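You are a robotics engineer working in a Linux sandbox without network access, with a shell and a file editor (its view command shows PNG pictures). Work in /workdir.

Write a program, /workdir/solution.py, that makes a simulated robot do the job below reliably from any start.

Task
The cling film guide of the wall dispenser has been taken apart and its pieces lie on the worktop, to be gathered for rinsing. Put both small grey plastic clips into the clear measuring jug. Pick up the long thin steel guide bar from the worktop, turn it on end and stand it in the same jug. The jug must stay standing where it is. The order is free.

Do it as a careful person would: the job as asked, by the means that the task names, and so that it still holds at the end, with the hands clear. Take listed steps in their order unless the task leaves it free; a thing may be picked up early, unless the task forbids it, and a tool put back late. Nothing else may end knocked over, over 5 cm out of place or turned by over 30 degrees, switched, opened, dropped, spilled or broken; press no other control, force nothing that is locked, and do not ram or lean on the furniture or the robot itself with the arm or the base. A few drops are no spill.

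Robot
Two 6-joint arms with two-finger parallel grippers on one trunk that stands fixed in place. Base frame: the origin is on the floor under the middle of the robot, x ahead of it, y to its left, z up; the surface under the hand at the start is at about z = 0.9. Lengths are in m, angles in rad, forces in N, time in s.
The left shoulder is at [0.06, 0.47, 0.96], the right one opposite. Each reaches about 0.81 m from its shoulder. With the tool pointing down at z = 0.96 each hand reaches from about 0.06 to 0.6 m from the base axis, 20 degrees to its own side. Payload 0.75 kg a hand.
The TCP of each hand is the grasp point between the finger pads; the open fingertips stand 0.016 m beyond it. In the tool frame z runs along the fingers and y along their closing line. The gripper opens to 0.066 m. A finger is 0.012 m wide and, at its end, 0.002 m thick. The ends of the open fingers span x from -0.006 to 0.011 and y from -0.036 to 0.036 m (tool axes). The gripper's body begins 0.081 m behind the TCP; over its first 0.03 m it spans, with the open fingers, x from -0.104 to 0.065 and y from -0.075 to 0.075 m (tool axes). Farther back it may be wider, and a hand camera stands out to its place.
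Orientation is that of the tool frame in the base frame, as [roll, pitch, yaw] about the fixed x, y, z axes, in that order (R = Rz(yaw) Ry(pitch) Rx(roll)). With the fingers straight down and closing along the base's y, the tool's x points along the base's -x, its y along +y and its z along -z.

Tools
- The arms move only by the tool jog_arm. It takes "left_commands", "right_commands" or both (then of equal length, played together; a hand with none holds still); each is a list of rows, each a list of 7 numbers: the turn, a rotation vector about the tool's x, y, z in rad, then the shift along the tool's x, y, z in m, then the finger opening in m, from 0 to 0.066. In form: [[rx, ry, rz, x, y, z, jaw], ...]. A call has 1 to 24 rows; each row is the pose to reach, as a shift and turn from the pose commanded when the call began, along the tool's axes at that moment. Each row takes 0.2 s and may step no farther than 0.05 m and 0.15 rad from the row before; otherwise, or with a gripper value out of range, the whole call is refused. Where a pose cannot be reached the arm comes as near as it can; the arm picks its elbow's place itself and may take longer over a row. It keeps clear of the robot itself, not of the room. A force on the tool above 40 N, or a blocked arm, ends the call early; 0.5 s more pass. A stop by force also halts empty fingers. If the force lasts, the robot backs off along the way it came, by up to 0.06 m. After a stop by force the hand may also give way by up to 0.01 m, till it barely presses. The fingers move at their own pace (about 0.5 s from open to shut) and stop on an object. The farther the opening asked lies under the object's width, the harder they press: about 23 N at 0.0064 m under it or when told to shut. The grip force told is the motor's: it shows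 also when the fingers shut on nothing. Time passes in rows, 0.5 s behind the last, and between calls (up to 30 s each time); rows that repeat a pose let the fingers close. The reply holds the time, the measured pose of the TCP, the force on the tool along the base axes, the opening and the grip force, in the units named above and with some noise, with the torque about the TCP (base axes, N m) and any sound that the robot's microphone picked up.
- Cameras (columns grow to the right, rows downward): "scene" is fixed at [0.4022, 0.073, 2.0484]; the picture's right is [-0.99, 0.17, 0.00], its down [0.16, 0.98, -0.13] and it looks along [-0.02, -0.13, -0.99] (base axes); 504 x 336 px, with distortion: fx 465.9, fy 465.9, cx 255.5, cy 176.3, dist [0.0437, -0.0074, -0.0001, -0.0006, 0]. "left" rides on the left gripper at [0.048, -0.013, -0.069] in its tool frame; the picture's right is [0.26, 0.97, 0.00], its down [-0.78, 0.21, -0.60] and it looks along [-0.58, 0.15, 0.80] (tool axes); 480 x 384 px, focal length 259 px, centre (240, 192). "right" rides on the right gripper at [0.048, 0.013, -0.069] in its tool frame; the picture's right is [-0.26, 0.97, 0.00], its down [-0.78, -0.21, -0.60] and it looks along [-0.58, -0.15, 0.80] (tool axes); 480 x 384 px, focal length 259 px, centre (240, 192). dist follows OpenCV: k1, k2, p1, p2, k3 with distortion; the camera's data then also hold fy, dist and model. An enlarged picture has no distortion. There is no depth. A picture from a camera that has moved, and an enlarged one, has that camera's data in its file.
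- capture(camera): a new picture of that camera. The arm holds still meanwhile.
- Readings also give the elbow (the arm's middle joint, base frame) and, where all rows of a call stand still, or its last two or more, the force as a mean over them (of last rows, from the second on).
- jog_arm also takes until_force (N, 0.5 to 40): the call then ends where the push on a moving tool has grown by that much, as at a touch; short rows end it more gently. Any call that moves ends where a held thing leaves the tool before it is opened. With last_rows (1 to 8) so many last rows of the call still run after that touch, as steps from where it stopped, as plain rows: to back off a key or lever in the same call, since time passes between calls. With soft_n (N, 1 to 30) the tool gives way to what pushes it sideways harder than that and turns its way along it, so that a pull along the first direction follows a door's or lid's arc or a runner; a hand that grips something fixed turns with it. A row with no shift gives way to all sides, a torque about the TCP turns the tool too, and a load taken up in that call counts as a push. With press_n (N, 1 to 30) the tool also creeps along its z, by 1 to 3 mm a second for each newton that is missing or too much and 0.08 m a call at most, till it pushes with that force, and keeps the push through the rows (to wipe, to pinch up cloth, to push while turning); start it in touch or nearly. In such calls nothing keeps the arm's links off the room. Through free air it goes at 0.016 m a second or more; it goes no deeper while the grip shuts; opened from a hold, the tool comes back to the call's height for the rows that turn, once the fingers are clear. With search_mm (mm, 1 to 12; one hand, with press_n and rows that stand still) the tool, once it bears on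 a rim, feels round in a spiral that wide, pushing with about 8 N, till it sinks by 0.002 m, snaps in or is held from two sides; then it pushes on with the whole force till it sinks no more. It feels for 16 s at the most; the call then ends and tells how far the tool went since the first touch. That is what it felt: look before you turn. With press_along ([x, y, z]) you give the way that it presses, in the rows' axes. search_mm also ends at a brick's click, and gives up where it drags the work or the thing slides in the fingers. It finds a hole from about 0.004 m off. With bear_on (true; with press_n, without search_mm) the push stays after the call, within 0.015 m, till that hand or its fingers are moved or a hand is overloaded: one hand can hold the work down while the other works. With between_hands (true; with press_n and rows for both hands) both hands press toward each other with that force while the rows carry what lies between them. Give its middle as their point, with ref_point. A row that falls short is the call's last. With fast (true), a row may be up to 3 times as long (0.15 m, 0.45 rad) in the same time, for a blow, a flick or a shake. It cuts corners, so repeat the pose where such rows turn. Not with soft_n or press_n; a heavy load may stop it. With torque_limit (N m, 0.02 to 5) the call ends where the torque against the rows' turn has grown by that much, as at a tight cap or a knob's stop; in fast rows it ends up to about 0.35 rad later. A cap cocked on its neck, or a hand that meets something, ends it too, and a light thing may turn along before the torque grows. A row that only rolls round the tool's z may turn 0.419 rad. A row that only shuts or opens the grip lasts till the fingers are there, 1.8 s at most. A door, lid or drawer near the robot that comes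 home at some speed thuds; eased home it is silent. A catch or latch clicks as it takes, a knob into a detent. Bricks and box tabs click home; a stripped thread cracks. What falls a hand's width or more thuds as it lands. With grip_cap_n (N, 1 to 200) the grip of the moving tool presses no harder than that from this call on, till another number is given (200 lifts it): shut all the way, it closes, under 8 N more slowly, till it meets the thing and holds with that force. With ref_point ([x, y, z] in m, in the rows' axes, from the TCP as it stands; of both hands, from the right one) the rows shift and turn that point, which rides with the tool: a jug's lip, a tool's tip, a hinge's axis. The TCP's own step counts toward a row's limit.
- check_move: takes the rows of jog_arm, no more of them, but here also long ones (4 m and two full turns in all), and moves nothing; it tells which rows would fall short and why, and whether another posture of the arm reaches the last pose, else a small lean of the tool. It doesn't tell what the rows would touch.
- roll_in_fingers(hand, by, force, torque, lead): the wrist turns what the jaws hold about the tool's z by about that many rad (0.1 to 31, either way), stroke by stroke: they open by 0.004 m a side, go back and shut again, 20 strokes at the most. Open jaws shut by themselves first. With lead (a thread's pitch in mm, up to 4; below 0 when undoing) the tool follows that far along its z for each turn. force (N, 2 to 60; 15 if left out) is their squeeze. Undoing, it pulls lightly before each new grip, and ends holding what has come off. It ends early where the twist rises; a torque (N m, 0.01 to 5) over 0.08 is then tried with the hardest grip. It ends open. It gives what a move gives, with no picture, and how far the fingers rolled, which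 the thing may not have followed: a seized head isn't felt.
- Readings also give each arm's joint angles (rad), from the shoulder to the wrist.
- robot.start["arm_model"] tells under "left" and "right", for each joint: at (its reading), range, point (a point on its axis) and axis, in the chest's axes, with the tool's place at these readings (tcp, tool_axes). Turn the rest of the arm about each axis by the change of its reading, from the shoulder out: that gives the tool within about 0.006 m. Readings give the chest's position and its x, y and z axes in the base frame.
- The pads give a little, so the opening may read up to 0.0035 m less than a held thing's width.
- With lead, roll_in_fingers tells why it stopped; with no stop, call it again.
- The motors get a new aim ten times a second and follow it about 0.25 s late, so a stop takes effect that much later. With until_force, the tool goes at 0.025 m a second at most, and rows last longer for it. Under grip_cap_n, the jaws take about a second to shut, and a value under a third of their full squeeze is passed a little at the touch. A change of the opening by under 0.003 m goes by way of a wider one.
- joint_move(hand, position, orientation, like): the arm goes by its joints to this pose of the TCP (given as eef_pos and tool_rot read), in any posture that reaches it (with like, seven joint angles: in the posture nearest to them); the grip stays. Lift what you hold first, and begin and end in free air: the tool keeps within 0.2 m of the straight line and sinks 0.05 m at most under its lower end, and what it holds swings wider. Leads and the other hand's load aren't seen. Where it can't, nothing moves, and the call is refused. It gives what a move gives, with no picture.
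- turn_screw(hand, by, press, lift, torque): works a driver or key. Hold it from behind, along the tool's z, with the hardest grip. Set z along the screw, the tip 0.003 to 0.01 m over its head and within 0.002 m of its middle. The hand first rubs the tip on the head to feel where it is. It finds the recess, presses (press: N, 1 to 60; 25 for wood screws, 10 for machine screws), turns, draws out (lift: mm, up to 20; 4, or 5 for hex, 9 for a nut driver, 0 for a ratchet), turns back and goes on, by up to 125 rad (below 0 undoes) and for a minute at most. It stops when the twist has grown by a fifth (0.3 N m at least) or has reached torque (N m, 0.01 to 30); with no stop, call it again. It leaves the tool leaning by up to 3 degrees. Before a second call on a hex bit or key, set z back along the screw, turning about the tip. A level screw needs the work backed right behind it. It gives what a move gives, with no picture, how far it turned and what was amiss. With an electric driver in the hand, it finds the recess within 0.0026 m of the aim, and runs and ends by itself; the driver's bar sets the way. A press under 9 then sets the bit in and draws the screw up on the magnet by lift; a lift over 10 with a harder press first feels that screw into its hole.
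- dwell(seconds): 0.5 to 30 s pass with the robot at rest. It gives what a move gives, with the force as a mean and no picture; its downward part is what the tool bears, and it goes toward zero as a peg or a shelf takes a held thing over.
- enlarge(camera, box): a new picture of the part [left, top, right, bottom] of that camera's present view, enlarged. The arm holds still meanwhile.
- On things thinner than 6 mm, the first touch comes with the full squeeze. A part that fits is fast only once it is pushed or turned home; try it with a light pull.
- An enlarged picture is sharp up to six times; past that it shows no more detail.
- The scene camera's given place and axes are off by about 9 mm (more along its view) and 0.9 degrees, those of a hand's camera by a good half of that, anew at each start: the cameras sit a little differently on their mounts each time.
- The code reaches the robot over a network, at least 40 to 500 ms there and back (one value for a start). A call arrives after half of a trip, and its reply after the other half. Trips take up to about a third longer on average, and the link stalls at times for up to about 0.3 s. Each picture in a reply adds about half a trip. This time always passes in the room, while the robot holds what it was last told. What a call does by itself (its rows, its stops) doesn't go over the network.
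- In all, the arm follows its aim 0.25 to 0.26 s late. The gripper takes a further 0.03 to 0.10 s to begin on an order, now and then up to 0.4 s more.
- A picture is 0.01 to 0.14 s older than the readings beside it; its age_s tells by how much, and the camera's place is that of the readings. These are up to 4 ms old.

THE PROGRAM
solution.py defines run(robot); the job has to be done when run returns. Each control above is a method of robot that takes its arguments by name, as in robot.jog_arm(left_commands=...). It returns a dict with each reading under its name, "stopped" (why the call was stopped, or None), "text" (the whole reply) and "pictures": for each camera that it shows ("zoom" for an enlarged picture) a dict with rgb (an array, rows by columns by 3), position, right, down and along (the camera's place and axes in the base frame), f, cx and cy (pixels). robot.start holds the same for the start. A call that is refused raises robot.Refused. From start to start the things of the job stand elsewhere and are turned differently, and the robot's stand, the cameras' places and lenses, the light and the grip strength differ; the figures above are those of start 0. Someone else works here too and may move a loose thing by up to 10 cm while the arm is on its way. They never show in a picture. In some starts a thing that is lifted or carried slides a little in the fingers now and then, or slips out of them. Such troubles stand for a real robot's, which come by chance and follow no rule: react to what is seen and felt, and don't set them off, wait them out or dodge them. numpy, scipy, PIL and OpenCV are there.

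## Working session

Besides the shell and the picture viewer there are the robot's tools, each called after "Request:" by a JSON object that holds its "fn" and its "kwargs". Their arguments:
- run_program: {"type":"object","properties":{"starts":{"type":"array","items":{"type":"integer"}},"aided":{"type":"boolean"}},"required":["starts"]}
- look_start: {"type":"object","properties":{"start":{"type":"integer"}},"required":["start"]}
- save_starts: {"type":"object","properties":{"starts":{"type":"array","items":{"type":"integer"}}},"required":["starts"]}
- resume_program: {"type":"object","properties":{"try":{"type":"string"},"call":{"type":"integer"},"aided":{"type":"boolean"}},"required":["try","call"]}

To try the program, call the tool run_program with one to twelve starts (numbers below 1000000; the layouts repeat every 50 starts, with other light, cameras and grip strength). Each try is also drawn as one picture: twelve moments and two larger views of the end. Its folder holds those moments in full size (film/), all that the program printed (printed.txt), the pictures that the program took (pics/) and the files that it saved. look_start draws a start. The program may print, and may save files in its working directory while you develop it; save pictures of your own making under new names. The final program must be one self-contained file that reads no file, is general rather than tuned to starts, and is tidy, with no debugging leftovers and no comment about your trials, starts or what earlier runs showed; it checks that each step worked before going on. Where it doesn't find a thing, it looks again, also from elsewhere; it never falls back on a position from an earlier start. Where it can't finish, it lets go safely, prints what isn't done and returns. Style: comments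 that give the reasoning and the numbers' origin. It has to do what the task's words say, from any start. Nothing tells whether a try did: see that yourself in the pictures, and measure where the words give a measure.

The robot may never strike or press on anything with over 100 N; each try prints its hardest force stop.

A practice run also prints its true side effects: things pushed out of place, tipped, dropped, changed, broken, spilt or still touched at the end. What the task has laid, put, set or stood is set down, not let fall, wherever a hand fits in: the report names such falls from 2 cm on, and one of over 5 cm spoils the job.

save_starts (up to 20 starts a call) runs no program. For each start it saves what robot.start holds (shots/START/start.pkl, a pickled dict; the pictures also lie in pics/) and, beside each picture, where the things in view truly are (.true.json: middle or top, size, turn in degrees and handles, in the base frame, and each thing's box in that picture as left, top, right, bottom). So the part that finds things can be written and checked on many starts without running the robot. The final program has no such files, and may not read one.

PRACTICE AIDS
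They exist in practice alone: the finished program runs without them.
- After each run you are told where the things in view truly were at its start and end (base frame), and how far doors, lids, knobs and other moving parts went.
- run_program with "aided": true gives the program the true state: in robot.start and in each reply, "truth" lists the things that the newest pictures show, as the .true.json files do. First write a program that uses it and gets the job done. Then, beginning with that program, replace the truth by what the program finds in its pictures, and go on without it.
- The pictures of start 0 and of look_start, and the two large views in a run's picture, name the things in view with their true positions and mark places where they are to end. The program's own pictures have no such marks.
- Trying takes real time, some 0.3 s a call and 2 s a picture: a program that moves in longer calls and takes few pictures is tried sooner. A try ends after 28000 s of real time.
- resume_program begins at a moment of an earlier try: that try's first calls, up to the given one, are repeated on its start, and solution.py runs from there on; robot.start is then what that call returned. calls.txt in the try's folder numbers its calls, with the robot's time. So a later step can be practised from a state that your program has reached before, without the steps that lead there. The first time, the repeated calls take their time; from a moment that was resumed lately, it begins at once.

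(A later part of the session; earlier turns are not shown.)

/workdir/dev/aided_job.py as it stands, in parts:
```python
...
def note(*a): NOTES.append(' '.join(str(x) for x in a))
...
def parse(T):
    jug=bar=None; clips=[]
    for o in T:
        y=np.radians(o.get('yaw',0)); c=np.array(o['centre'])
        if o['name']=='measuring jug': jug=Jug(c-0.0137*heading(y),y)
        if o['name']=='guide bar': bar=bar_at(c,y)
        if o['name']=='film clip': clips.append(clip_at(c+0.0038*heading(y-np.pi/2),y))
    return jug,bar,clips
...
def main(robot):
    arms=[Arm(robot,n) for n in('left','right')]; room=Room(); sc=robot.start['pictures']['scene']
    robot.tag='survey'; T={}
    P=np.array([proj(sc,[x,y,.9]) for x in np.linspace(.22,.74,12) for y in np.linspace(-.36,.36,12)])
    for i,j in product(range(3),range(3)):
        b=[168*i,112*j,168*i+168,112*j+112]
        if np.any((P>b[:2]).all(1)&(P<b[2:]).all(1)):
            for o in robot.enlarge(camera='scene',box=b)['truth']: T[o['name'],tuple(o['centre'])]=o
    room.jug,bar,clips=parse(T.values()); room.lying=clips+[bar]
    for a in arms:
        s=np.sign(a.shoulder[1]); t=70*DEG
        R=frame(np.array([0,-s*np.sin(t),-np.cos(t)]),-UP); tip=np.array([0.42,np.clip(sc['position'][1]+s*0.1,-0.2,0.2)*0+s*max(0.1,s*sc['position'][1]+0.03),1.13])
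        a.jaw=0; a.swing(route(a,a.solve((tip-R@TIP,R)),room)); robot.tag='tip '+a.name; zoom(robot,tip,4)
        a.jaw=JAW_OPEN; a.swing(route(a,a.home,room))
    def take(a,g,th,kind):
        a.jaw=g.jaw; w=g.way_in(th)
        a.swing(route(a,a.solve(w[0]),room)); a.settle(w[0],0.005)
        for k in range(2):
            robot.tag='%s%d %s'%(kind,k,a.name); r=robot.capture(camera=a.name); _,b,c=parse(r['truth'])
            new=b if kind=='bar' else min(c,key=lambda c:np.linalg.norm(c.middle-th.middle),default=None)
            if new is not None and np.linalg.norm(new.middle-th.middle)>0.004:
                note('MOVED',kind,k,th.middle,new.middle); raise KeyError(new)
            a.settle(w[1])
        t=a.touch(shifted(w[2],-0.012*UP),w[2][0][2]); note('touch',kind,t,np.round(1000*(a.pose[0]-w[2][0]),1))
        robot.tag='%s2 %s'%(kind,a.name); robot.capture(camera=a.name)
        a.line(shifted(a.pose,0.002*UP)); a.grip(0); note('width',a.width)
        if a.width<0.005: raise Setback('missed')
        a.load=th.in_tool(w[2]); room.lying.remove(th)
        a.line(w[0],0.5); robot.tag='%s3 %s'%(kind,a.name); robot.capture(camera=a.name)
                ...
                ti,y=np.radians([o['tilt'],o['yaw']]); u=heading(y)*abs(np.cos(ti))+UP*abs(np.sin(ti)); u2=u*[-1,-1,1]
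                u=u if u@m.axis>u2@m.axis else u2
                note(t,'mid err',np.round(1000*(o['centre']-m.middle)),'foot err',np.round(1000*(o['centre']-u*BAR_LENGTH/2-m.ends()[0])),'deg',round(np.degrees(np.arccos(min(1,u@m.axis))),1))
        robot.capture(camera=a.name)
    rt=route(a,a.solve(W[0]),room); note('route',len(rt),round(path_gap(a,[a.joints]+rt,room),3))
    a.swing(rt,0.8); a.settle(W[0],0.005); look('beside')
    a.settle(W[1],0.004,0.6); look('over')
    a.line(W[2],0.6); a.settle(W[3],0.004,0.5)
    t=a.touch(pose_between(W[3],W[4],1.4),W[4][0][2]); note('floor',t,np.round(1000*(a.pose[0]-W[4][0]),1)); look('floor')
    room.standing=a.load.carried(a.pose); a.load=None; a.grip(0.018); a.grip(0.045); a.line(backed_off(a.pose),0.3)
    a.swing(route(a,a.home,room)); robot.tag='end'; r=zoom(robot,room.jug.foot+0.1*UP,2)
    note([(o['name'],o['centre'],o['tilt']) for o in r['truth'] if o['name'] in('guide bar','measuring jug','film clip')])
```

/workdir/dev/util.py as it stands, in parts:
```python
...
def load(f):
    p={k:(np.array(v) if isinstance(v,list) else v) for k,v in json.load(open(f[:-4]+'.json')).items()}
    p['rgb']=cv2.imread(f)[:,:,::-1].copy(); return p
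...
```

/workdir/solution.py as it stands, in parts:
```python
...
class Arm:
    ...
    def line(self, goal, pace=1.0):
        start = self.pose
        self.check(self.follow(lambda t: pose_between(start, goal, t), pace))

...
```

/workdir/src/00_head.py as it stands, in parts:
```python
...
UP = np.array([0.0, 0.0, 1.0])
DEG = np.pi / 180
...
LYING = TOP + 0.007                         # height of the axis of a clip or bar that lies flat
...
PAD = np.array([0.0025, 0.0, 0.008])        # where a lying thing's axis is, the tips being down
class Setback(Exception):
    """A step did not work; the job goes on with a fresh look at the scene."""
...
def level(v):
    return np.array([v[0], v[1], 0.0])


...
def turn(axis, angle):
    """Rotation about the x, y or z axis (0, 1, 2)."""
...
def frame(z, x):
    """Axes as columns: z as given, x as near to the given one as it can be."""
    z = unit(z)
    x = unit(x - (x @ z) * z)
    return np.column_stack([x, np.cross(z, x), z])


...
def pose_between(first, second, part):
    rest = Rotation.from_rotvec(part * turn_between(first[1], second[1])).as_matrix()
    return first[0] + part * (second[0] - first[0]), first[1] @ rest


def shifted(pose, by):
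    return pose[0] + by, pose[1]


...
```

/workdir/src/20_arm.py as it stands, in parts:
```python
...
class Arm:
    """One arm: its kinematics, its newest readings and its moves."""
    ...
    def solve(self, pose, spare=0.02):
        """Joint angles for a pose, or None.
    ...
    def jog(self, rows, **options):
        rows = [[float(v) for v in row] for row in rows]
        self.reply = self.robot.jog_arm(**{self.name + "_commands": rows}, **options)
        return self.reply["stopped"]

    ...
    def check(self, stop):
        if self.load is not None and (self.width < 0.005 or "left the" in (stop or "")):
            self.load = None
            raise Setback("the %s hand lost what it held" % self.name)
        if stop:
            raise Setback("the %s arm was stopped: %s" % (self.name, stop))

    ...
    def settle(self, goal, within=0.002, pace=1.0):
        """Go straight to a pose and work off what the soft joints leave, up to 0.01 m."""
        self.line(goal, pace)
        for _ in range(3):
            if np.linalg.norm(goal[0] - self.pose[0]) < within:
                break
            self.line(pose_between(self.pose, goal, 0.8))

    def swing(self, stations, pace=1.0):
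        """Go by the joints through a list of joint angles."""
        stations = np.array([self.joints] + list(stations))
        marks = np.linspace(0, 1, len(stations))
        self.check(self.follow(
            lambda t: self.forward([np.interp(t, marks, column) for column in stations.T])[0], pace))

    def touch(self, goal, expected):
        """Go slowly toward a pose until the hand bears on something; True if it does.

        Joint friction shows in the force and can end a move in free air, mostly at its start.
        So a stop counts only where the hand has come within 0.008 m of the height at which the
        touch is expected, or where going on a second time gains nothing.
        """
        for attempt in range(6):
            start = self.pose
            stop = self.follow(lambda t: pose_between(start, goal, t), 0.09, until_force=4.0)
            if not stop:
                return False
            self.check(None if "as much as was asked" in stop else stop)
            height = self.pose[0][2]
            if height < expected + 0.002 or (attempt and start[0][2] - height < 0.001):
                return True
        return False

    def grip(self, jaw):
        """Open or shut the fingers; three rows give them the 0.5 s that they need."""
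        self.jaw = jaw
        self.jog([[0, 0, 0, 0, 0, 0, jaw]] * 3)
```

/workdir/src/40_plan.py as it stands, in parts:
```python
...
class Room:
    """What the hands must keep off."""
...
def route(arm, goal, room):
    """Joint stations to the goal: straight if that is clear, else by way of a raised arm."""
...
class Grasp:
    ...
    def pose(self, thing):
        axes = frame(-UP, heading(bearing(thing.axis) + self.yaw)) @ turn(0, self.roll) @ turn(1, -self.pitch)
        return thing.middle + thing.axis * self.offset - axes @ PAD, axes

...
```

Request:
{"fn": "run_program", "kwargs": {"starts": [1,2,3,4,6,7,9,10], "aided": true}}

```text
start 1: the program ran to its end; ended at 75 s after 54 calls; force stops 0; side effects: none; picture: runs/007_start1/film.png
truly, at the start (base frame, m): film clip middle [0.311, 0.051, 0.907], turned 33.0 degrees; measuring jug middle [0.5, -0.174, 0.972], turned -34.0 degrees; film clip middle [0.289, -0.215, 0.907], turned 165.0 degrees; guide bar middle [0.453, -0.015, 0.907], turned 3.0 degrees; lid middle [0.59, 0.4, 0.959], turned -84.0 degrees; film clip's sprung half middle [0.291, -0.206, 0.908], turned to -6.0 degrees (shut -6.0, open 28.0); food box middle [0.59, 0.4, 0.93], turned -84.0 degrees; cherry tomato middle [0.594, -0.391, 0.922], turned -10.0 degrees; cereal bowl middle [0.61, -0.4, 0.934], turned -90.0 degrees; cherry tomato middle [0.61, -0.418, 0.922], turned -90.0 degrees; cherry tomato middle [0.626, -0.391, 0.922], turned -50.0 degrees; tomato middle [0.63, -0.61, 0.931], turned -90.0 degrees; side plate middle [0.62, -0.62, 0.91], turned -70.0 degrees; sponge middle [0.62, 0.66, 0.916]; top left kitchen unit drawer middle [0.521, 0.395, 0.777], slid to 0.0 (shut 0.0, open 0.575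)
truly, at the end (base frame, m): film clip middle [0.51, -0.167, 0.912], turned -103.0 degrees; measuring jug middle [0.5, -0.174, 0.972], turned -33.0 degrees; film clip middle [0.289, -0.215, 0.907], turned 165.0 degrees; guide bar middle [0.453, -0.015, 0.907], turned 3.0 degrees; film clip's sprung half middle [0.291, -0.206, 0.908], turned to -6.0 degrees (shut -6.0, open 28.0); film clip's sprung half middle [0.518, -0.169, 0.908], turned to -6.0 degrees (shut -6.0, open 28.0); top right kitchen unit drawer middle [0.521, -0.195, 0.777], slid to 0.0 (shut 0.0, open 0.575); lid middle [0.59, 0.4, 0.959], turned -84.0 degrees; cherry tomato middle [0.594, -0.391, 0.922], turned -10.0 degrees; cereal bowl middle [0.61, -0.4, 0.934], turned -90.0 degrees; food box middle [0.59, 0.4, 0.93], turned -84.0 degrees; cherry tomato middle [0.626, -0.391, 0.922], turned -50.0 degrees; cherry tomato middle [0.61, -0.418, 0.922], turned -90.0 degrees; second right kitchen unit drawer middle [0.521, -0.195, 0.633], slid to 0.0 (shut 0.0, open 0.575); foil sheet middle [0.698, -0.07, 0.914], its own corners [[0.717, 0.075, 0.9], [0.727, -0.213, 0.9], [0.713, -0.214, 0.932], [0.703, 0.074, 0.933]], 24% lying open; top left kitchen unit drawer middle [0.521, 0.395, 0.777], slid to 0.0 (shut 0.0, open 0.575)
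truly, parts that move: film clip's sprung half turns from -6 (shut) to 28 (open) degrees: -6 at the start, -6 to -6 on the way, -6 at the end; top left kitchen unit drawer slides from 0 (shut) to 575 (open) mm: 0 at the start, 0 to 0 on the way, 0 at the end; film clip's sprung half turns from -6 (shut) to 28 (open) degrees: -6 at the start, -6 to -6 on the way, -6 at the end; film clip's sprung half turns from -6 (shut) to 28 (open) degrees: -6 at the start, -6 to -6 on the way, -6 at the end; top right kitchen unit drawer slides from 0 (shut) to 575 (open) mm: 0 at the start, 0 to 0 on the way, 0 at the end; lunch box catch turns from 0 (shut) to 90 (open) degrees: 0 at the start, 0 to 0 on the way, 0 at the end; second right kitchen unit drawer slides from 0 (shut) to 575 (open) mm: 0 at the start, 0 to 0 on the way, 0 at the end; film clip's sprung half turns from -6 (shut) to 28 (open) degrees: -6 at the start, -6 to -6 on the way, -6 at the end
missed

start 2: the program ran to its end; ended at 36 s after 29 calls; force stops 0; side effects: none; picture: runs/007_start2/film.png
truly, at the start (base frame, m): film clip middle [0.324, 0.171, 0.907], turned 7.0 degrees; measuring jug middle [0.599, 0.047, 0.972], turned 41.0 degrees; film clip middle [0.321, 0.057, 0.907], turned 112.0 degrees; guide bar middle [0.368, -0.09, 0.907], turned 97.0 degrees; lid middle [0.64, 0.5, 0.959], turned -84.0 degrees; film clip's sprung half middle [0.325, 0.162, 0.908], turned to -6.0 degrees (shut -6.0, open 28.0); food box middle [0.64, 0.5, 0.93], turned -84.0 degrees; bread roll middle [0.64, 0.32, 0.923]; tomato middle [0.68, -0.51, 0.931], turned -90.0 degrees; side plate middle [0.67, -0.52, 0.91], turned -70.0 degrees
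truly, at the end (base frame, m): film clip middle [0.324, 0.171, 0.907], turned 7.0 degrees; measuring jug middle [0.599, 0.047, 0.972], turned 41.0 degrees; film clip middle [0.321, 0.057, 0.907], turned 112.0 degrees; guide bar middle [0.368, -0.09, 0.907], turned 97.0 degrees; film clip's sprung half middle [0.325, 0.162, 0.908], turned to -6.0 degrees (shut -6.0, open 28.0); film clip's sprung half middle [0.33, 0.06, 0.908], turned to -6.0 degrees (shut -6.0, open 28.0); bread roll middle [0.64, 0.32, 0.923]; top right kitchen unit drawer middle [0.571, -0.095, 0.777], slid to 0.0 (shut 0.0, open 0.575); tomato middle [0.68, -0.51, 0.931], turned -90.0 degrees; top left kitchen unit drawer middle [0.571, 0.495, 0.777], slid to 0.0 (shut 0.0, open 0.575); foil sheet middle [0.748, 0.03, 0.914], its own corners [[0.767, 0.175, 0.9], [0.777, -0.113, 0.9], [0.763, -0.114, 0.932], [0.753, 0.174, 0.933]], 24% lying open; side plate middle [0.67, -0.52, 0.91], turned -70.0 degrees; cherry tomato middle [0.644, -0.291, 0.922], turned -10.0 degrees
truly, parts that move: film clip's sprung half turns from -6 (shut) to 28 (open) degrees: -6 at the start, -6 to -6 on the way, -6 at the end; film clip's sprung half turns from -6 (shut) to 28 (open) degrees: -6 at the start, -6 to -6 on the way, -6 at the end; film clip's sprung half turns from -6 (shut) to 28 (open) degrees: -6 at the start, -6 to -6 on the way, -6 at the end; top right kitchen unit drawer slides from 0 (shut) to 575 (open) mm: 0 at the start, 0 to 0 on the way, 0 at the end; top left kitchen unit drawer slides from 0 (shut) to 575 (open) mm: 0 at the start, 0 to 0 on the way, 0 at the end
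missed

start 3: the program ran to its end; ended at 68 s after 53 calls; force stops 0; side effects: none; picture: runs/007_start3/film.png
truly, at the start (base frame, m): film clip middle [0.278, -0.008, 0.907], turned -16.0 degrees; measuring jug middle [0.532, 0.104, 0.972], turned -102.0 degrees; guide bar middle [0.396, 0.017, 0.907], turned 83.0 degrees; lid middle [0.59, 0.5, 0.959], turned -84.0 degrees; food box middle [0.59, 0.5, 0.93], turned -84.0 degrees; film clip's sprung half middle [0.248, -0.196, 0.908], turned to -6.0 degrees (shut -6.0, open 28.0); bread roll middle [0.59, 0.32, 0.923]; tomato middle [0.63, -0.51, 0.931], turned -90.0 degrees; side plate middle [0.62, -0.52, 0.91], turned -70.0 degrees; cherry tomato middle [0.594, -0.291, 0.922], turned -10.0 degrees; cherry tomato middle [0.61, -0.318, 0.922], turned -90.0 degrees; cereal bowl middle [0.61, -0.3, 0.934], turned -90.0 degrees; cherry tomato middle [0.626, -0.291, 0.922], turned -50.0 degrees
truly, at the end (base frame, m): film clip middle [0.562, 0.113, 0.912], turned -58.0 degrees; measuring jug middle [0.532, 0.104, 0.972], turned -102.0 degrees; film clip middle [0.242, -0.204, 0.907], turned 146.0 degrees; guide bar middle [0.396, 0.017, 0.907], turned 83.0 degrees; film clip's sprung half middle [0.248, -0.196, 0.908], turned to -6.0 degrees (shut -6.0, open 28.0); top right kitchen unit drawer middle [0.521, -0.095, 0.777], slid to 0.0 (shut 0.0, open 0.575); cherry tomato middle [0.594, -0.291, 0.922], turned -10.0 degrees; lid middle [0.59, 0.5, 0.959], turned -84.0 degrees; cereal bowl middle [0.61, -0.3, 0.934], turned -90.0 degrees; cherry tomato middle [0.61, -0.318, 0.922], turned -90.0 degrees; cherry tomato middle [0.626, -0.291, 0.922], turned -50.0 degrees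; bread roll middle [0.59, 0.32, 0.923]
truly, parts that move: film clip's sprung half turns from -6 (shut) to 28 (open) degrees: -6 at the start, -6 to -6 on the way, -6 at the end; film clip's sprung half turns from -6 (shut) to 28 (open) degrees: -6 at the start, -6 to -6 on the way, -6 at the end; film clip's sprung half turns from -6 (shut) to 28 (open) degrees: -6 at the start, -6 to -6 on the way, -6 at the end; film clip's sprung half turns from -6 (shut) to 28 (open) degrees: -6 at the start, -6 to -6 on the way, -6 at the end; film clip's sprung half turns from -6 (shut) to 28 (open) degrees: -6 at the start, -6 to -6 on the way, -6 at the end; top right kitchen unit drawer slides from 0 (shut) to 575 (open) mm: 0 at the start, 0 to 0 on the way, 0 at the end; film clip's sprung half turns from -6 (shut) to 28 (open) degrees: -6 at the start, -6 to -6 on the way, -6 at the end; film clip's sprung half turns from -6 (shut) to 28 (open) degrees: -6 at the start, -6 to -6 on the way, -6 at the end
missed

start 4: the program ran to its end; ended at 48 s after 39 calls; force stops 0; side effects: none; picture: runs/007_start4/film.png
truly, at the start (base frame, m): film clip middle [0.236, 0.082, 0.907], turned -102.0 degrees; measuring jug middle [0.541, 0.041, 0.972], turned -83.0 degrees; film clip middle [0.238, 0.032, 0.907], turned -74.0 degrees; guide bar middle [0.375, -0.103, 0.907], turned 72.0 degrees; lid middle [0.59, 0.5, 0.959], turned -84.0 degrees; food box middle [0.59, 0.5, 0.93], turned -84.0 degrees; bread roll middle [0.59, 0.32, 0.923]; tomato middle [0.63, -0.51, 0.931], turned -90.0 degrees; side plate middle [0.62, -0.52, 0.91], turned -70.0 degrees; cherry tomato middle [0.594, -0.291, 0.922], turned -10.0 degrees; cherry tomato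 middle [0.61, -0.318, 0.922], turned -90.0 degrees; cereal bowl middle [0.61, -0.3, 0.934], turned -90.0 degrees; cherry tomato middle [0.626, -0.291, 0.922], turned -50.0 degrees
truly, at the end (base frame, m): film clip middle [0.314, 0.062, 0.907], turned -105.0 degrees; measuring jug middle [0.541, 0.041, 0.972], turned -83.0 degrees; film clip middle [0.238, 0.032, 0.907], turned -74.0 degrees; guide bar middle [0.375, -0.103, 0.907], turned 72.0 degrees; film clip's sprung half middle [0.229, 0.03, 0.908], turned to -6.0 degrees (shut -6.0, open 28.0); film clip's sprung half middle [0.305, 0.064, 0.908], turned to -6.0 degrees (shut -6.0, open 28.0); top right kitchen unit drawer middle [0.521, -0.095, 0.777], slid to 0.0 (shut 0.0, open 0.575); tomato middle [0.63, -0.51, 0.931], turned -90.0 degrees; side plate middle [0.62, -0.52, 0.91], turned -70.0 degrees; cherry tomato middle [0.594, -0.291, 0.922], turned -10.0 degrees; cherry tomato middle [0.61, -0.318, 0.922], turned -90.0 degrees; cereal bowl middle [0.61, -0.3, 0.934], turned -90.0 degrees; cherry tomato middle [0.626, -0.291, 0.922], turned -50.0 degrees; second right kitchen unit drawer middle [0.521, -0.095, 0.633], slid to 0.0 (shut 0.0, open 0.575)
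truly, parts that move: film clip's sprung half turns from -6 (shut) to 28 (open) degrees: -6 at the start, -6 to -6 on the way, -6 at the end; film clip's sprung half turns from -6 (shut) to 28 (open) degrees: -6 at the start, -6 to -6 on the way, -6 at the end; top right kitchen unit drawer slides from 0 (shut) to 575 (open) mm: 0 at the start, 0 to 0 on the way, 0 at the end; film clip's sprung half turns from -6 (shut) to 28 (open) degrees: -6 at the start, -6 to -6 on the way, -6 at the end; film clip's sprung half turns from -6 (shut) to 28 (open) degrees: -6 at the start, -6 to -6 on the way, -6 at the end; second right kitchen unit drawer slides from 0 (shut) to 575 (open) mm: 0 at the start, 0 to 0 on the way, 0 at the end
missed

start 6: the program ran to its end; ended at 52 s after 32 calls; force stops 0; side effects: none; picture: runs/007_start6/film.png
truly, at the start (base frame, m): film clip middle [0.267, -0.055, 0.907], turned 120.0 degrees; measuring jug middle [0.553, -0.003, 0.972], turned 154.0 degrees; film clip middle [0.253, -0.118, 0.907], turned -4.0 degrees; guide bar middle [0.407, -0.234, 0.907], turned -83.0 degrees; lid middle [0.59, 0.35, 0.959], turned -84.0 degrees; cherry tomato middle [0.594, -0.441, 0.922], turned -10.0 degrees; cereal bowl middle [0.61, -0.45, 0.934], turned -90.0 degrees; cherry tomato middle [0.61, -0.468, 0.922], turned -90.0 degrees; food box middle [0.59, 0.35, 0.93], turned -84.0 degrees; cherry tomato middle [0.626, -0.441, 0.922], turned -50.0 degrees; sponge middle [0.62, 0.61, 0.916]; film clip's sprung half middle [0.252, -0.127, 0.908], turned to -6.0 degrees (shut -6.0, open 28.0); tomato middle [0.63, -0.66, 0.931], turned -90.0 degrees
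truly, at the end (base frame, m): film clip middle [0.267, -0.055, 0.907], turned 120.0 degrees; measuring jug middle [0.553, -0.003, 0.972], turned 154.0 degrees; guide bar middle [0.407, -0.234, 0.907], turned -83.0 degrees; film clip's sprung half middle [0.275, -0.05, 0.908], turned to -6.0 degrees (shut -6.0, open 28.0); lid middle [0.59, 0.35, 0.959], turned -84.0 degrees; top right kitchen unit drawer middle [0.521, -0.245, 0.777], slid to 0.0 (shut 0.0, open 0.575); food box middle [0.59, 0.35, 0.93], turned -84.0 degrees; bread roll middle [0.59, 0.17, 0.923]; sponge middle [0.62, 0.61, 0.916]; foil sheet middle [0.698, -0.12, 0.914], its own corners [[0.717, 0.025, 0.9], [0.727, -0.263, 0.9], [0.713, -0.264, 0.932], [0.703, 0.024, 0.933]], 24% lying open; second right kitchen unit drawer middle [0.521, -0.245, 0.633], slid to 0.0 (shut 0.0, open 0.575)
truly, parts that move: film clip's sprung half turns from -6 (shut) to 28 (open) degrees: -6 at the start, -6 to -6 on the way, -6 at the end; film clip's sprung half turns from -6 (shut) to 28 (open) degrees: -6 at the start, -6 to -6 on the way, -6 at the end; film clip's sprung half turns from -6 (shut) to 28 (open) degrees: -6 at the start, -6 to -6 on the way, -6 at the end; top left kitchen unit drawer slides from 0 (shut) to 575 (open) mm: 0 at the start, 0 to 0 on the way, 0 at the end; top right kitchen unit drawer slides from 0 (shut) to 575 (open) mm: 0 at the start, 0 to 0 on the way, 0 at the end; second right kitchen unit drawer slides from 0 (shut) to 575 (open) mm: 0 at the start, 0 to 0 on the way, 0 at the end
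missed

start 7: the program ran to its end; ended at 40 s after 29 calls; force stops 0; side effects: none; picture: runs/007_start7/film.png
truly, at the start (base frame, m): film clip middle [0.309, 0.192, 0.907], turned -17.0 degrees; measuring jug middle [0.536, -0.077, 0.972], turned 116.0 degrees; guide bar middle [0.42, -0.004, 0.907], turned 90.0 degrees; lid middle [0.59, 0.45, 0.959], turned -84.0 degrees; food box middle [0.59, 0.45, 0.93], turned -84.0 degrees; film clip's sprung half middle [0.307, 0.183, 0.908], turned to -6.0 degrees (shut -6.0, open 28.0); cherry tomato middle [0.594, -0.341, 0.922], turned -10.0 degrees; cherry tomato middle [0.61, -0.368, 0.922], turned -90.0 degrees; cereal bowl middle [0.61, -0.35, 0.934], turned -90.0 degrees; tomato middle [0.63, -0.56, 0.931], turned -90.0 degrees; film clip's sprung half middle [0.274, -0.143, 0.908], turned to -6.0 degrees (shut -6.0, open 28.0); side plate middle [0.62, -0.57, 0.91], turned -70.0 degrees; bread roll middle [0.59, 0.27, 0.923]; cherry tomato middle [0.626, -0.341, 0.922], turned -50.0 degrees; top left kitchen unit drawer middle [0.521, 0.445, 0.777], slid to 0.0 (shut 0.0, open 0.575)
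truly, at the end (base frame, m): film clip middle [0.309, 0.192, 0.907], turned -17.0 degrees; measuring jug middle [0.536, -0.077, 0.972], turned 116.0 degrees; guide bar middle [0.42, -0.004, 0.907], turned 90.0 degrees; film clip's sprung half middle [0.307, 0.183, 0.908], turned to -6.0 degrees (shut -6.0, open 28.0); bread roll middle [0.59, 0.27, 0.923]; film clip's sprung half middle [0.274, -0.143, 0.908], turned to -6.0 degrees (shut -6.0, open 28.0); top left kitchen unit drawer middle [0.521, 0.445, 0.777], slid to 0.0 (shut 0.0, open 0.575); food box middle [0.59, 0.45, 0.93], turned -84.0 degrees; lid middle [0.59, 0.45, 0.959], turned -84.0 degrees; cherry tomato middle [0.594, -0.341, 0.922], turned -10.0 degrees; cherry tomato middle [0.61, -0.368, 0.922], turned -90.0 degrees; cereal bowl middle [0.61, -0.35, 0.934], turned -90.0 degrees; tomato middle [0.63, -0.56, 0.931], turned -90.0 degrees; side plate middle [0.62, -0.57, 0.91], turned -70.0 degrees; cherry tomato middle [0.626, -0.341, 0.922], turned -50.0 degrees; top right kitchen unit drawer middle [0.521, -0.145, 0.777], slid to 0.0 (shut 0.0, open 0.575)
truly, parts that move: film clip's sprung half turns from -6 (shut) to 28 (open) degrees: -6 at the start, -6 to -6 on the way, -6 at the end; film clip's sprung half turns from -6 (shut) to 28 (open) degrees: -6 at the start, -6 to -6 on the way, -6 at the end; top left kitchen unit drawer slides from 0 (shut) to 575 (open) mm: 0 at the start, 0 to 0 on the way, 0 at the end; lunch box catch turns from 0 (shut) to 90 (open) degrees: 0 at the start, 0 to 0 on the way, 0 at the end; top right kitchen unit drawer slides from 0 (shut) to 575 (open) mm: 0 at the start, 0 to 0 on the way, 0 at the end
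missed

start 9: the program ran to its end; ended at 46 s after 28 calls; force stops 0; side effects: none; picture: runs/007_start9/film.png
truly, at the start (base frame, m): film clip middle [0.403, 0.099, 0.907], turned -78.0 degrees; measuring jug middle [0.524, -0.046, 0.972], turned 54.0 degrees; film clip middle [0.27, -0.083, 0.907], turned -10.0 degrees; guide bar middle [0.341, -0.045, 0.907], turned -90.0 degrees; lid middle [0.59, 0.5, 0.959], turned -84.0 degrees; food box middle [0.59, 0.5, 0.93], turned -84.0 degrees; bread roll middle [0.59, 0.32, 0.923]; tomato middle [0.63, -0.51, 0.931], turned -90.0 degrees; side plate middle [0.62, -0.52, 0.91], turned -70.0 degrees; cherry tomato middle [0.594, -0.291, 0.922], turned -10.0 degrees; cherry tomato middle [0.61, -0.318, 0.922], turned -90.0 degrees; cereal bowl middle [0.61, -0.3, 0.934], turned -90.0 degrees; cherry tomato middle [0.626, -0.291, 0.922], turned -50.0 degrees
truly, at the end (base frame, m): film clip middle [0.403, 0.099, 0.907], turned -78.0 degrees; measuring jug middle [0.524, -0.046, 0.972], turned 54.0 degrees; film clip middle [0.27, -0.083, 0.907], turned -10.0 degrees; guide bar middle [0.341, -0.045, 0.907], turned -90.0 degrees; film clip's sprung half middle [0.394, 0.097, 0.908], turned to -6.0 degrees (shut -6.0, open 28.0); film clip's sprung half middle [0.269, -0.092, 0.908], turned to -6.0 degrees (shut -6.0, open 28.0); bread roll middle [0.59, 0.32, 0.923]; foil sheet middle [0.698, 0.03, 0.914], its own corners [[0.717, 0.175, 0.9], [0.727, -0.113, 0.9], [0.713, -0.114, 0.932], [0.703, 0.174, 0.933]], 24% lying open; tomato middle [0.63, -0.51, 0.931], turned -90.0 degrees; side plate middle [0.62, -0.52, 0.91], turned -70.0 degrees; cherry tomato middle [0.594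, -0.291, 0.922], turned -10.0 degrees; cherry tomato middle [0.61, -0.318, 0.922], turned -90.0 degrees; cereal bowl middle [0.61, -0.3, 0.934], turned -90.0 degrees; cherry tomato middle [0.626, -0.291, 0.922], turned -50.0 degrees
truly, parts that move: film clip's sprung half turns from -6 (shut) to 28 (open) degrees: -6 at the start, -6 to -6 on the way, -6 at the end; film clip's sprung half turns from -6 (shut) to 28 (open) degrees: -6 at the start, -6 to -6 on the way, -6 at the end; film clip's sprung half turns from -6 (shut) to 28 (open) degrees: -6 at the start, -6 to -6 on the way, -6 at the end
missed

start 10: the program ran to its end; ended at 37 s after 26 calls; force stops 0; side effects: none; picture: runs/007_start10/film.png
truly, at the start (base frame, m): film clip middle [0.315, 0.147, 0.907], turned 12.0 degrees; measuring jug middle [0.573, -0.105, 0.972], turned 78.0 degrees; film clip middle [0.446, -0.135, 0.907], turned 139.0 degrees; guide bar middle [0.374, -0.06, 0.907], turned -81.0 degrees; lid middle [0.59, 0.45, 0.959], turned -84.0 degrees; food box middle [0.59, 0.45, 0.93], turned -84.0 degrees; cherry tomato middle [0.594, -0.341, 0.922], turned -10.0 degrees; cherry tomato middle [0.61, -0.368, 0.922], turned -90.0 degrees; cereal bowl middle [0.61, -0.35, 0.934], turned -90.0 degrees; tomato middle [0.63, -0.56, 0.931], turned -90.0 degrees; film clip's sprung half middle [0.317, 0.138, 0.908], turned to -6.0 degrees (shut -6.0, open 28.0); side plate middle [0.62, -0.57, 0.91], turned -70.0 degrees; bread roll middle [0.59, 0.27, 0.923]; cherry tomato middle [0.626, -0.341, 0.922], turned -50.0 degrees; film clip's sprung half middle [0.453, -0.128, 0.908], turned to -6.0 degrees (shut -6.0, open 28.0)
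truly, at the end (base frame, m): film clip middle [0.315, 0.147, 0.907], turned 12.0 degrees; measuring jug middle [0.573, -0.105, 0.972], turned 78.0 degrees; film clip middle [0.446, -0.135, 0.907], turned 139.0 degrees; guide bar middle [0.374, -0.06, 0.907], turned -81.0 degrees; film clip's sprung half middle [0.317, 0.138, 0.908], turned to -6.0 degrees (shut -6.0, open 28.0); film clip's sprung half middle [0.453, -0.128, 0.908], turned to -6.0 degrees (shut -6.0, open 28.0); bread roll middle [0.59, 0.27, 0.923]; lid middle [0.59, 0.45, 0.959], turned -84.0 degrees; food box middle [0.59, 0.45, 0.93], turned -84.0 degrees; foil sheet middle [0.698, -0.02, 0.914], its own corners [[0.717, 0.125, 0.9], [0.727, -0.163, 0.9], [0.713, -0.164, 0.932], [0.703, 0.124, 0.933]], 24% lying open; lunch box catch middle [0.703, 0.483, 0.944], turned to 0.0 degrees (shut 0.0, open 90.0)
truly, parts that move: film clip's sprung half turns from -6 (shut) to 28 (open) degrees: -6 at the start, -6 to -6 on the way, -6 at the end; film clip's sprung half turns from -6 (shut) to 28 (open) degrees: -6 at the start, -6 to -6 on the way, -6 at the end; lunch box catch turns from 0 (shut) to 90 (open) degrees: 0 at the start, 0 to 0 on the way, 0 at the end
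missed
```

```bash
cd /workdir; ls runs
```

```text
003_start0
004_start0
005_start0
006_start0
007_start1
007_start10
007_start2
007_start3
007_start4
007_start6
007_start7
007_start9
```

```bash
cd /workdir; for i in 1 2 3 4 6 7 9 10; do echo "-- $i: $(cat runs/007_start$i/notes.txt | cut -c1-90 | tr '\n' ';')"; done; cat > dev/calls.py <<'E'
import pickle,sys,numpy as np
L=pickle.load(open(f'runs/{sys.argv[1]}/log.pkl','rb')); a,b=int(sys.argv[2]),int(sys.argv[3])
for i,(n,k,r,tag) in list(enumerate(L))[a:b]:
    if n=='jog_arm':
        h='left' if 'left_commands' in k else 'right'; rows=k[h+'_commands']
        print(i,h[0],len(rows),np.round(np.array(rows[-1][3:])*1000,1).tolist(),r[h+'_eef_pos'],r[h+'_ft_force'],r[h+'_gripper_width'],(r['stopped'] or '')[:110],[l[:90] for l in r['text'].split('\n') if 'heard' in l or 'reach' in l] or '')
    else: print(i,n,tag)
E
python3 dev/calls.py 007_start2 14 40
```

```text
-- 1: clip right [180.  12.   0.] 0.34 release [ 0.499 -0.159  1.028] [ 0.21  0.15 -0.97];touch clip True [ 0.3 -0.9  7.1];width 0.0146;clip right [0. 0. 0.] 0.16 release [ 0.499 -0.159  1.028] [ 0.21  0.15 -0.97];touch clip True [ 0.8  2.3 24.1];width 0.0;SETBACK missed;
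-- 2: clip left [180.   0.   0.] 0.15 release [0.585 0.041 1.062] [ 0.59 -0.48 -0.64];touch clip True [ 1.1 -1.9 24.3];width 0.0;SETBACK missed;
-- 3: clip left [180.   0.   0.] 0.13 release [0.543 0.111 1.043] [ 0.4  -0.3  -0.87];touch clip True [2.1 0.  7.3];width 0.0149;clip right [0. 0. 0.] 0.23 release [0.521 0.101 1.08 ] [ 0.59  0.73 -0.34];touch clip True [ 0.9 -1.  24.5];width 0.0;SETBACK missed;
-- 4: clip left [180.   0.   0.] 0.09 release [0.546 0.049 1.053] [ 0.49 -0.42 -0.77];MOVED clip 1 [0.23228304 0.08279006 0.907     ] [0.23434721 0.03095258 0.907     ];clip left [180.   0.   0.] 0.01 release [0.546 0.049 1.053] [ 0.49 -0.42 -0.77];touch clip True [ 0.6 -1.7 24.1];width 0.0;SETBACK missed;
-- 6: clip right [180.   0.   0.] 0.15 release [ 0.562 -0.012  1.062] [ 0.57  0.52 -0.64];touch clip True [ 2.   3.1 24.4];width 0.0;SETBACK missed;
-- 7: clip left [180.   0.   0.] 0.08 release [ 0.523 -0.079  1.075] [ 0.82 -0.46 -0.34];touch clip True [-1.2 -0.  23.4];width 0.0001;SETBACK missed;
-- 9: clip left [180.   0.   0.] 0.33 release [ 0.513 -0.053  1.067] [ 0.54 -0.62 -0.57];touch clip True [ 2.1 -2.  27.3];width 0.0;SETBACK missed;
-- 10: clip right [198.  33. -10.] 4.96 release [ 0.568 -0.12   1.053] [ 0.47  0.33 -0.82];touch clip True [ 0.2 -0.1 31.4];width 0.0;SETBACK missed;
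14 l 1 [-0.4, -7.1, 2.9, 34.0] [0.3281, 0.1674, 1.0055] [-9.4, 11.5, -4.0] 0.034  
15 capture clip0 left
16 l 2 [1.4, -0.1, 63.5, 34.0] [0.3275, 0.1631, 0.9479] [0.5, -2.6, 5.7] 0.034  
17 l 1 [0.0, 3.6, 4.7, 34.0] [0.3266, 0.1647, 0.9415] [0.8, -1.7, 5.9] 0.034  
18 l 1 [-0.5, 2.2, -0.4, 34.0] [0.3269, 0.1674, 0.9395] [2.2, -4.0, 5.8] 0.034  
19 l 1 [-0.0, 0.1, -2.0, 34.0] [0.3269, 0.1676, 0.9393] [-0.5, 0.2, 0.6] 0.034  
20 capture clip1 left
21 l 1 [-0.0, -0.1, -2.7, 34.0] [0.3267, 0.169, 0.9393] [0.5, 1.3, -0.4] 0.034  
22 l 1 [-0.0, -1.2, -2.2, 34.0] [0.3264, 0.1695, 0.9394] [-6.8, 7.2, -3.7] 0.034  
23 l 1 [-0.2, -1.6, -2.1, 34.0] [0.3261, 0.1686, 0.9399] [-3.8, 6.1, -4.3] 0.034  
24 l 1 [-0.6, -0.9, -1.7, 34.0] [0.326, 0.1677, 0.94] [-3.5, 3.4, -5.1] 0.034  
25 l 14 [-1.0, -0.6, 37.0, 34.0] [0.3275, 0.1651, 0.9401] [-3.6, 3.9, -2.3] 0.034 stopped in row 4 (left hand): the force on the tool changed by as much as was asked; the commanded pose now li 
26 l 14 [0.4, 2.7, 37.1, 34.0] [0.328, 0.1656, 0.9393] [-3.9, 4.6, -3.3] 0.034 stopped in row 2 (left hand): the force on the tool changed by as much as was asked; the commanded pose now li 
27 capture clip2 left
28 l 1 [-0.0, -0.0, -2.0, 34.0] [0.3276, 0.1665, 0.9395] [-5.6, 5.6, -5.2] 0.034  
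29 l 3 [0.0, 0.0, 0.0, 0.0] [0.3278, 0.1664, 0.9398] [0.2, -1.2, -2.1] 0.0  
```

```bash
cd /workdir; cat src/00_head.py src/20_arm.py src/40_plan.py dev/aided_job.py > solution.py; cat >> solution.py <<'E'
def main(robot):
    room=Room()
    for name,xy,pitch in(('left',(0.40,0.2),0),('right',(0.45,-0.15),30)):
        a=Arm(robot,name); R=frame(-UP,level(a.shoulder)-[*xy,0])@turn(1,-pitch*DEG); G=(np.array([*xy,LYING])-R@PAD,R); a.jaw=0.034
        print(name,np.round(G[0],4))
        a.swing(route(a,a.solve(shifted(G,0.08*UP)),room))
        for n in (1.5,4):
            a.settle(shifted(G,0.027*UP))
            for k in range(5):
                a.jog([[0,0,0,0,0,0,a.jaw]]*3,press_n=n,press_along=[float(v) for v in -UP@a.pose[1]])
                print(n,a.reply['time'],np.round(1000*(a.pose[0]-G[0]),1),a.reply[name+'_ft_force'][2],a.reply['stopped'],[l[:80] for l in a.reply['text'].split('\n') if not l.startswith(('left_','right_','time','chest')) and 'joints allow' not in l])
E
```

```text
(no output)
```

Request:
{"fn": "run_program", "kwargs": {"starts": [2]}}

```text
start 2: the program ran to its end; ended at 41 s after 34 calls; force stops 0; side effects: none; picture: runs/008_start2/film.png
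truly, at the start (base frame, m): film clip middle [0.324, 0.171, 0.907], turned 7.0 degrees; measuring jug middle [0.599, 0.047, 0.972], turned 41.0 degrees; film clip middle [0.321, 0.057, 0.907], turned 112.0 degrees; guide bar middle [0.368, -0.09, 0.907], turned 97.0 degrees; lid middle [0.64, 0.5, 0.959], turned -84.0 degrees; film clip's sprung half middle [0.325, 0.162, 0.908], turned to -6.0 degrees (shut -6.0, open 28.0); food box middle [0.64, 0.5, 0.93], turned -84.0 degrees; bread roll middle [0.64, 0.32, 0.923]; tomato middle [0.68, -0.51, 0.931], turned -90.0 degrees; side plate middle [0.67, -0.52, 0.91], turned -70.0 degrees
truly, at the end (base frame, m): film clip middle [0.324, 0.171, 0.907], turned 7.0 degrees; measuring jug middle [0.599, 0.047, 0.972], turned 41.0 degrees; film clip middle [0.321, 0.057, 0.907], turned 112.0 degrees; guide bar middle [0.368, -0.09, 0.907], turned 97.0 degrees; film clip's sprung half middle [0.325, 0.162, 0.908], turned to -6.0 degrees (shut -6.0, open 28.0); film clip's sprung half middle [0.33, 0.06, 0.908], turned to -6.0 degrees (shut -6.0, open 28.0); top right kitchen unit drawer middle [0.571, -0.095, 0.777], slid to 0.0 (shut 0.0, open 0.575); cherry tomato middle [0.644, -0.291, 0.922], turned -10.0 degrees; cereal bowl middle [0.66, -0.3, 0.934], turned -90.0 degrees; bread roll middle [0.64, 0.32, 0.923]; cherry tomato middle [0.676, -0.291, 0.922], turned -50.0 degrees; cherry tomato middle [0.66, -0.318, 0.922], turned -90.0 degrees; second right kitchen unit drawer middle [0.571, -0.095, 0.633], slid to 0.0 (shut 0.0, open 0.575); foil sheet middle [0.748, 0.03, 0.914], its own corners [[0.767, 0.175, 0.9], [0.777, -0.113, 0.9], [0.763, -0.114, 0.932], [0.753, 0.174, 0.933]], 24% lying open; top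 left kitchen unit drawer middle [0.571, 0.495, 0.777], slid to 0.0 (shut 0.0, open 0.575); food box middle [0.64, 0.5, 0.93], turned -84.0 degrees
truly, parts that move: film clip's sprung half turns from -6 (shut) to 28 (open) degrees: -6 at the start, -6 to -6 on the way, -6 at the end; film clip's sprung half turns from -6 (shut) to 28 (open) degrees: -6 at the start, -6 to -6 on the way, -6 at the end; film clip's sprung half turns from -6 (shut) to 28 (open) degrees: -6 at the start, -6 to -6 on the way, -6 at the end; top left kitchen unit drawer slides from 0 (shut) to 575 (open) mm: 0 at the start, 0 to 0 on the way, 0 at the end; top right kitchen unit drawer slides from 0 (shut) to 575 (open) mm: 0 at the start, 0 to 0 on the way, 0 at the end; second right kitchen unit drawer slides from 0 (shut) to 575 (open) mm: 0 at the start, 0 to 0 on the way, 0 at the end
left [0.402  0.1984 0.915 ]
1.5 6.0 [ 0.9 -1.2 24.1] 6.8 None []
1.5 7.2 [ 0.8 -1.  22.5] 6.0 None []
1.5 8.4 [ 0.8 -1.  20.8] 5.9 None []
1.5 9.6 [ 0.8 -0.9 19.1] 5.8 None []
1.5 10.8 [ 1.  -0.9 17.6] 4.9 None []
4 15.2 [ 1.8 -1.8 25.1] 1.6 None []
4 16.4 [ 2.2 -2.1 21.6] 2.7 None []
4 17.6 [ 2.1 -2.1 17.6] 4.7 None []
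4 18.8 [ 1.9 -2.  13.8] 4.2 None []
4 20.0 [ 2.6 -2.4 10.1] 6.7 None []
right [ 0.4486 -0.1512  0.9152]
1.5 26.5 [-0.5 -0.1 23.2] 7.2 None []
1.5 27.7 [-0.3  0.1 21.4] 6.0 None []
1.5 28.9 [-0.1  0.3 18.8] 7.4 None []
1.5 30.1 [ 0.1  0.3 16.4] 6.5 None []
1.5 31.3 [ 0.   0.1 14.9] 6.6 None []
4 35.9 [ 3.2  2.2 30.1] 1.5 None []
4 37.1 [ 3.6  2.1 27.9] 3.5 None []
4 38.3 [ 4.1  2.7 25.9] 6.3 None []
4 39.5 [ 3.8  2.3 19.3] 6.5 None []
4 40.8 [ 3.9  2.4 10.3] 7.3 None []
```

```bash
cd /workdir; sed -i 's/for n in (1.5,4):/for n in (3,):/; s/a.jog(\[\[0,0,0,0,0,0,a.jaw\]\]\*3,press_n/a.jog([[0,0,0,0,0,0,a.jaw]]*8,press_n/; s/for k in range(5):/for k in range(8):/' solution.py; cat >> solution.py <<'E'
            a.jog([[0,0,0,0,0,0,a.jaw]]); print('rest',np.round(1000*(a.pose[0]-G[0]),1),a.reply[name+'_ft_force'])
            a.line(shifted(a.pose,0.003*UP)); print('up3',np.round(1000*(a.pose[0]-G[0]),1),a.reply[name+'_ft_force'])
            a.line(shifted(a.pose,0.003*UP)); print('up3',np.round(1000*(a.pose[0]-G[0]),1),a.reply[name+'_ft_force'])
E
```

```text
(no output)
```

Request:
{"fn": "run_program", "kwargs": {"starts": [2], "aided": true}}

```text
start 2: the program ran to its end; ended at 50 s after 27 calls; force stops 0; side effects: none; picture: runs/009_start2/film.png
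truly, at the start (base frame, m): film clip middle [0.324, 0.171, 0.907], turned 7.0 degrees; measuring jug middle [0.599, 0.047, 0.972], turned 41.0 degrees; film clip middle [0.321, 0.057, 0.907], turned 112.0 degrees; guide bar middle [0.368, -0.09, 0.907], turned 97.0 degrees; lid middle [0.64, 0.5, 0.959], turned -84.0 degrees; film clip's sprung half middle [0.325, 0.162, 0.908], turned to -6.0 degrees (shut -6.0, open 28.0); food box middle [0.64, 0.5, 0.93], turned -84.0 degrees; bread roll middle [0.64, 0.32, 0.923]; tomato middle [0.68, -0.51, 0.931], turned -90.0 degrees; side plate middle [0.67, -0.52, 0.91], turned -70.0 degrees
truly, at the end (base frame, m): film clip middle [0.324, 0.171, 0.907], turned 7.0 degrees; measuring jug middle [0.599, 0.047, 0.972], turned 41.0 degrees; film clip middle [0.321, 0.057, 0.907], turned 112.0 degrees; guide bar middle [0.368, -0.09, 0.907], turned 97.0 degrees; film clip's sprung half middle [0.325, 0.162, 0.908], turned to -6.0 degrees (shut -6.0, open 28.0); film clip's sprung half middle [0.33, 0.06, 0.908], turned to -6.0 degrees (shut -6.0, open 28.0); top right kitchen unit drawer middle [0.571, -0.095, 0.777], slid to 0.0 (shut 0.0, open 0.575); cherry tomato middle [0.644, -0.291, 0.922], turned -10.0 degrees; cereal bowl middle [0.66, -0.3, 0.934], turned -90.0 degrees; bread roll middle [0.64, 0.32, 0.923]; cherry tomato middle [0.676, -0.291, 0.922], turned -50.0 degrees; cherry tomato middle [0.66, -0.318, 0.922], turned -90.0 degrees; second right kitchen unit drawer middle [0.571, -0.095, 0.633], slid to 0.0 (shut 0.0, open 0.575); foil sheet middle [0.748, 0.03, 0.914], its own corners [[0.767, 0.175, 0.9], [0.777, -0.113, 0.9], [0.763, -0.114, 0.932], [0.753, 0.174, 0.933]], 24% lying open; top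 left kitchen unit drawer middle [0.571, 0.495, 0.777], slid to 0.0 (shut 0.0, open 0.575); food box middle [0.64, 0.5, 0.93], turned -84.0 degrees
truly, parts that move: film clip's sprung half turns from -6 (shut) to 28 (open) degrees: -6 at the start, -6 to -6 on the way, -6 at the end; film clip's sprung half turns from -6 (shut) to 28 (open) degrees: -6 at the start, -6 to -6 on the way, -6 at the end; film clip's sprung half turns from -6 (shut) to 28 (open) degrees: -6 at the start, -6 to -6 on the way, -6 at the end; top left kitchen unit drawer slides from 0 (shut) to 575 (open) mm: 0 at the start, 0 to 0 on the way, 0 at the end; top right kitchen unit drawer slides from 0 (shut) to 575 (open) mm: 0 at the start, 0 to 0 on the way, 0 at the end; second right kitchen unit drawer slides from 0 (shut) to 575 (open) mm: 0 at the start, 0 to 0 on the way, 0 at the end; second left kitchen unit drawer slides from 0 (shut) to 575 (open) mm: 0 at the start, 0 to 0 on the way, 0 at the end
left [0.402  0.1984 0.915 ]
3 7.3 [ 0.4 -0.3 12.7] 6.8 None []
3 9.5 [ 0.9 -0.5  1.2] 8.9 None []
3 11.7 [ 1.  -0.4  1.2] 9.7 None []
3 13.9 [ 1.  -0.3  1.2] 9.7 None []
3 16.1 [ 1.1 -0.3  1.2] 10.5 None []
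3 18.3 [ 1.1 -0.3  1.2] 8.6 None []
3 20.5 [ 1.  -0.3  1.2] 9.1 None []
3 22.7 [ 1.  -0.3  1.2] 7.8 None []
rest [ 1.  -0.3  1.2] [-0.6, -0.3, 6.4]
up3 [0.3 0.1 1.5] [-7.7, 6.2, -0.8]
up3 [-0.6  0.9  2. ] [-11.9, 9.0, -2.1]
right [ 0.4486 -0.1512  0.9152]
3 31.8 [-1.2  0.6 17.1] 7.3 None []
3 34.0 [-1.2  0.8  6.6] 6.5 None []
3 36.2 [-1.2  1.   1.4] 8.9 None []
3 38.4 [-1.2  1.   1.5] 7.5 None []
3 40.6 [-1.2  1.   1.5] 7.3 None []
3 42.8 [-1.2  0.9  1.5] 6.2 None []
3 45.0 [-1.2  0.9  1.5] 8.9 None []
3 47.2 [-1.2  0.9  1.5] 8.5 None []
rest [-1.2  0.9  1.5] [-1.2, -2.5, 8.6]
up3 [-1.3  0.9  1.5] [-4.5, -3.7, 2.6]
up3 [-1.6  0.6  1.5] [-3.4, -2.9, -0.3]
```

```bash
cd /workdir; python3 - <<'E'
s=open('src/20_arm.py').read()
a=s.index("    def touch"); b=s.index("    def grip")
s=s[:a]+'''    def touch_down(self, lowest):
        """Sink with a push of 3 N until the hand bears on something; False if it got to `lowest`.

        A plain stop on force would mistake the joints' friction for a touch; pressing discounts
        it.  Eight rows sink about 0.011 m, of which the first may all go into that friction.
        """
        for call in range(12):
            height = self.pose[0][2]
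            if height < lowest:
                return False
            down = [float(v) for v in -UP @ self.pose[1]]
            self.check(self.jog([[0, 0, 0, 0, 0, 0, self.jaw]] * 8, press_n=3.0, press_along=down))
            if call and height - self.pose[0][2] < 0.001:
                return True
        return False

'''+s[b:]
open('src/20_arm.py','w').write(s)
s=open('dev/aided_job.py').read()
s=s.replace("t=a.touch(shifted(w[2],-0.012*UP),w[2][0][2])","t=a.touch_down(w[2][0][2]-0.012)").replace("t=a.touch(pose_between(W[3],W[4],1.4),W[4][0][2])","a.settle(shifted(W[4],0.022*UP),0.004,0.4); t=a.touch_down(W[4][0][2]-0.02)")
s=s.replace("            a.settle(w[1])\n","            if k==0: a.settle(w[1],0.003)\n")
s=s.replace("        if a.width<0.005: raise Setback('missed')","        if a.width<0.005: raise Setback('missed')")
s=s.replace("note('MOVED',kind,k,th.middle,new.middle)","note('MOVED',kind,k,np.round(th.middle,3),np.round(new.middle,3))")
s=s.replace("    room.jug,bar,clips=parse(T.values())","    note('clips seen',sum(k[0]=='film clip' for k in T))\n    room.jug,bar,clips=parse(T.values())")
open('dev/aided_job.py','w').write(s)
E
cat src/00_head.py src/20_arm.py src/40_plan.py dev/aided_job.py > solution.py
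```

```text
(no output)
```

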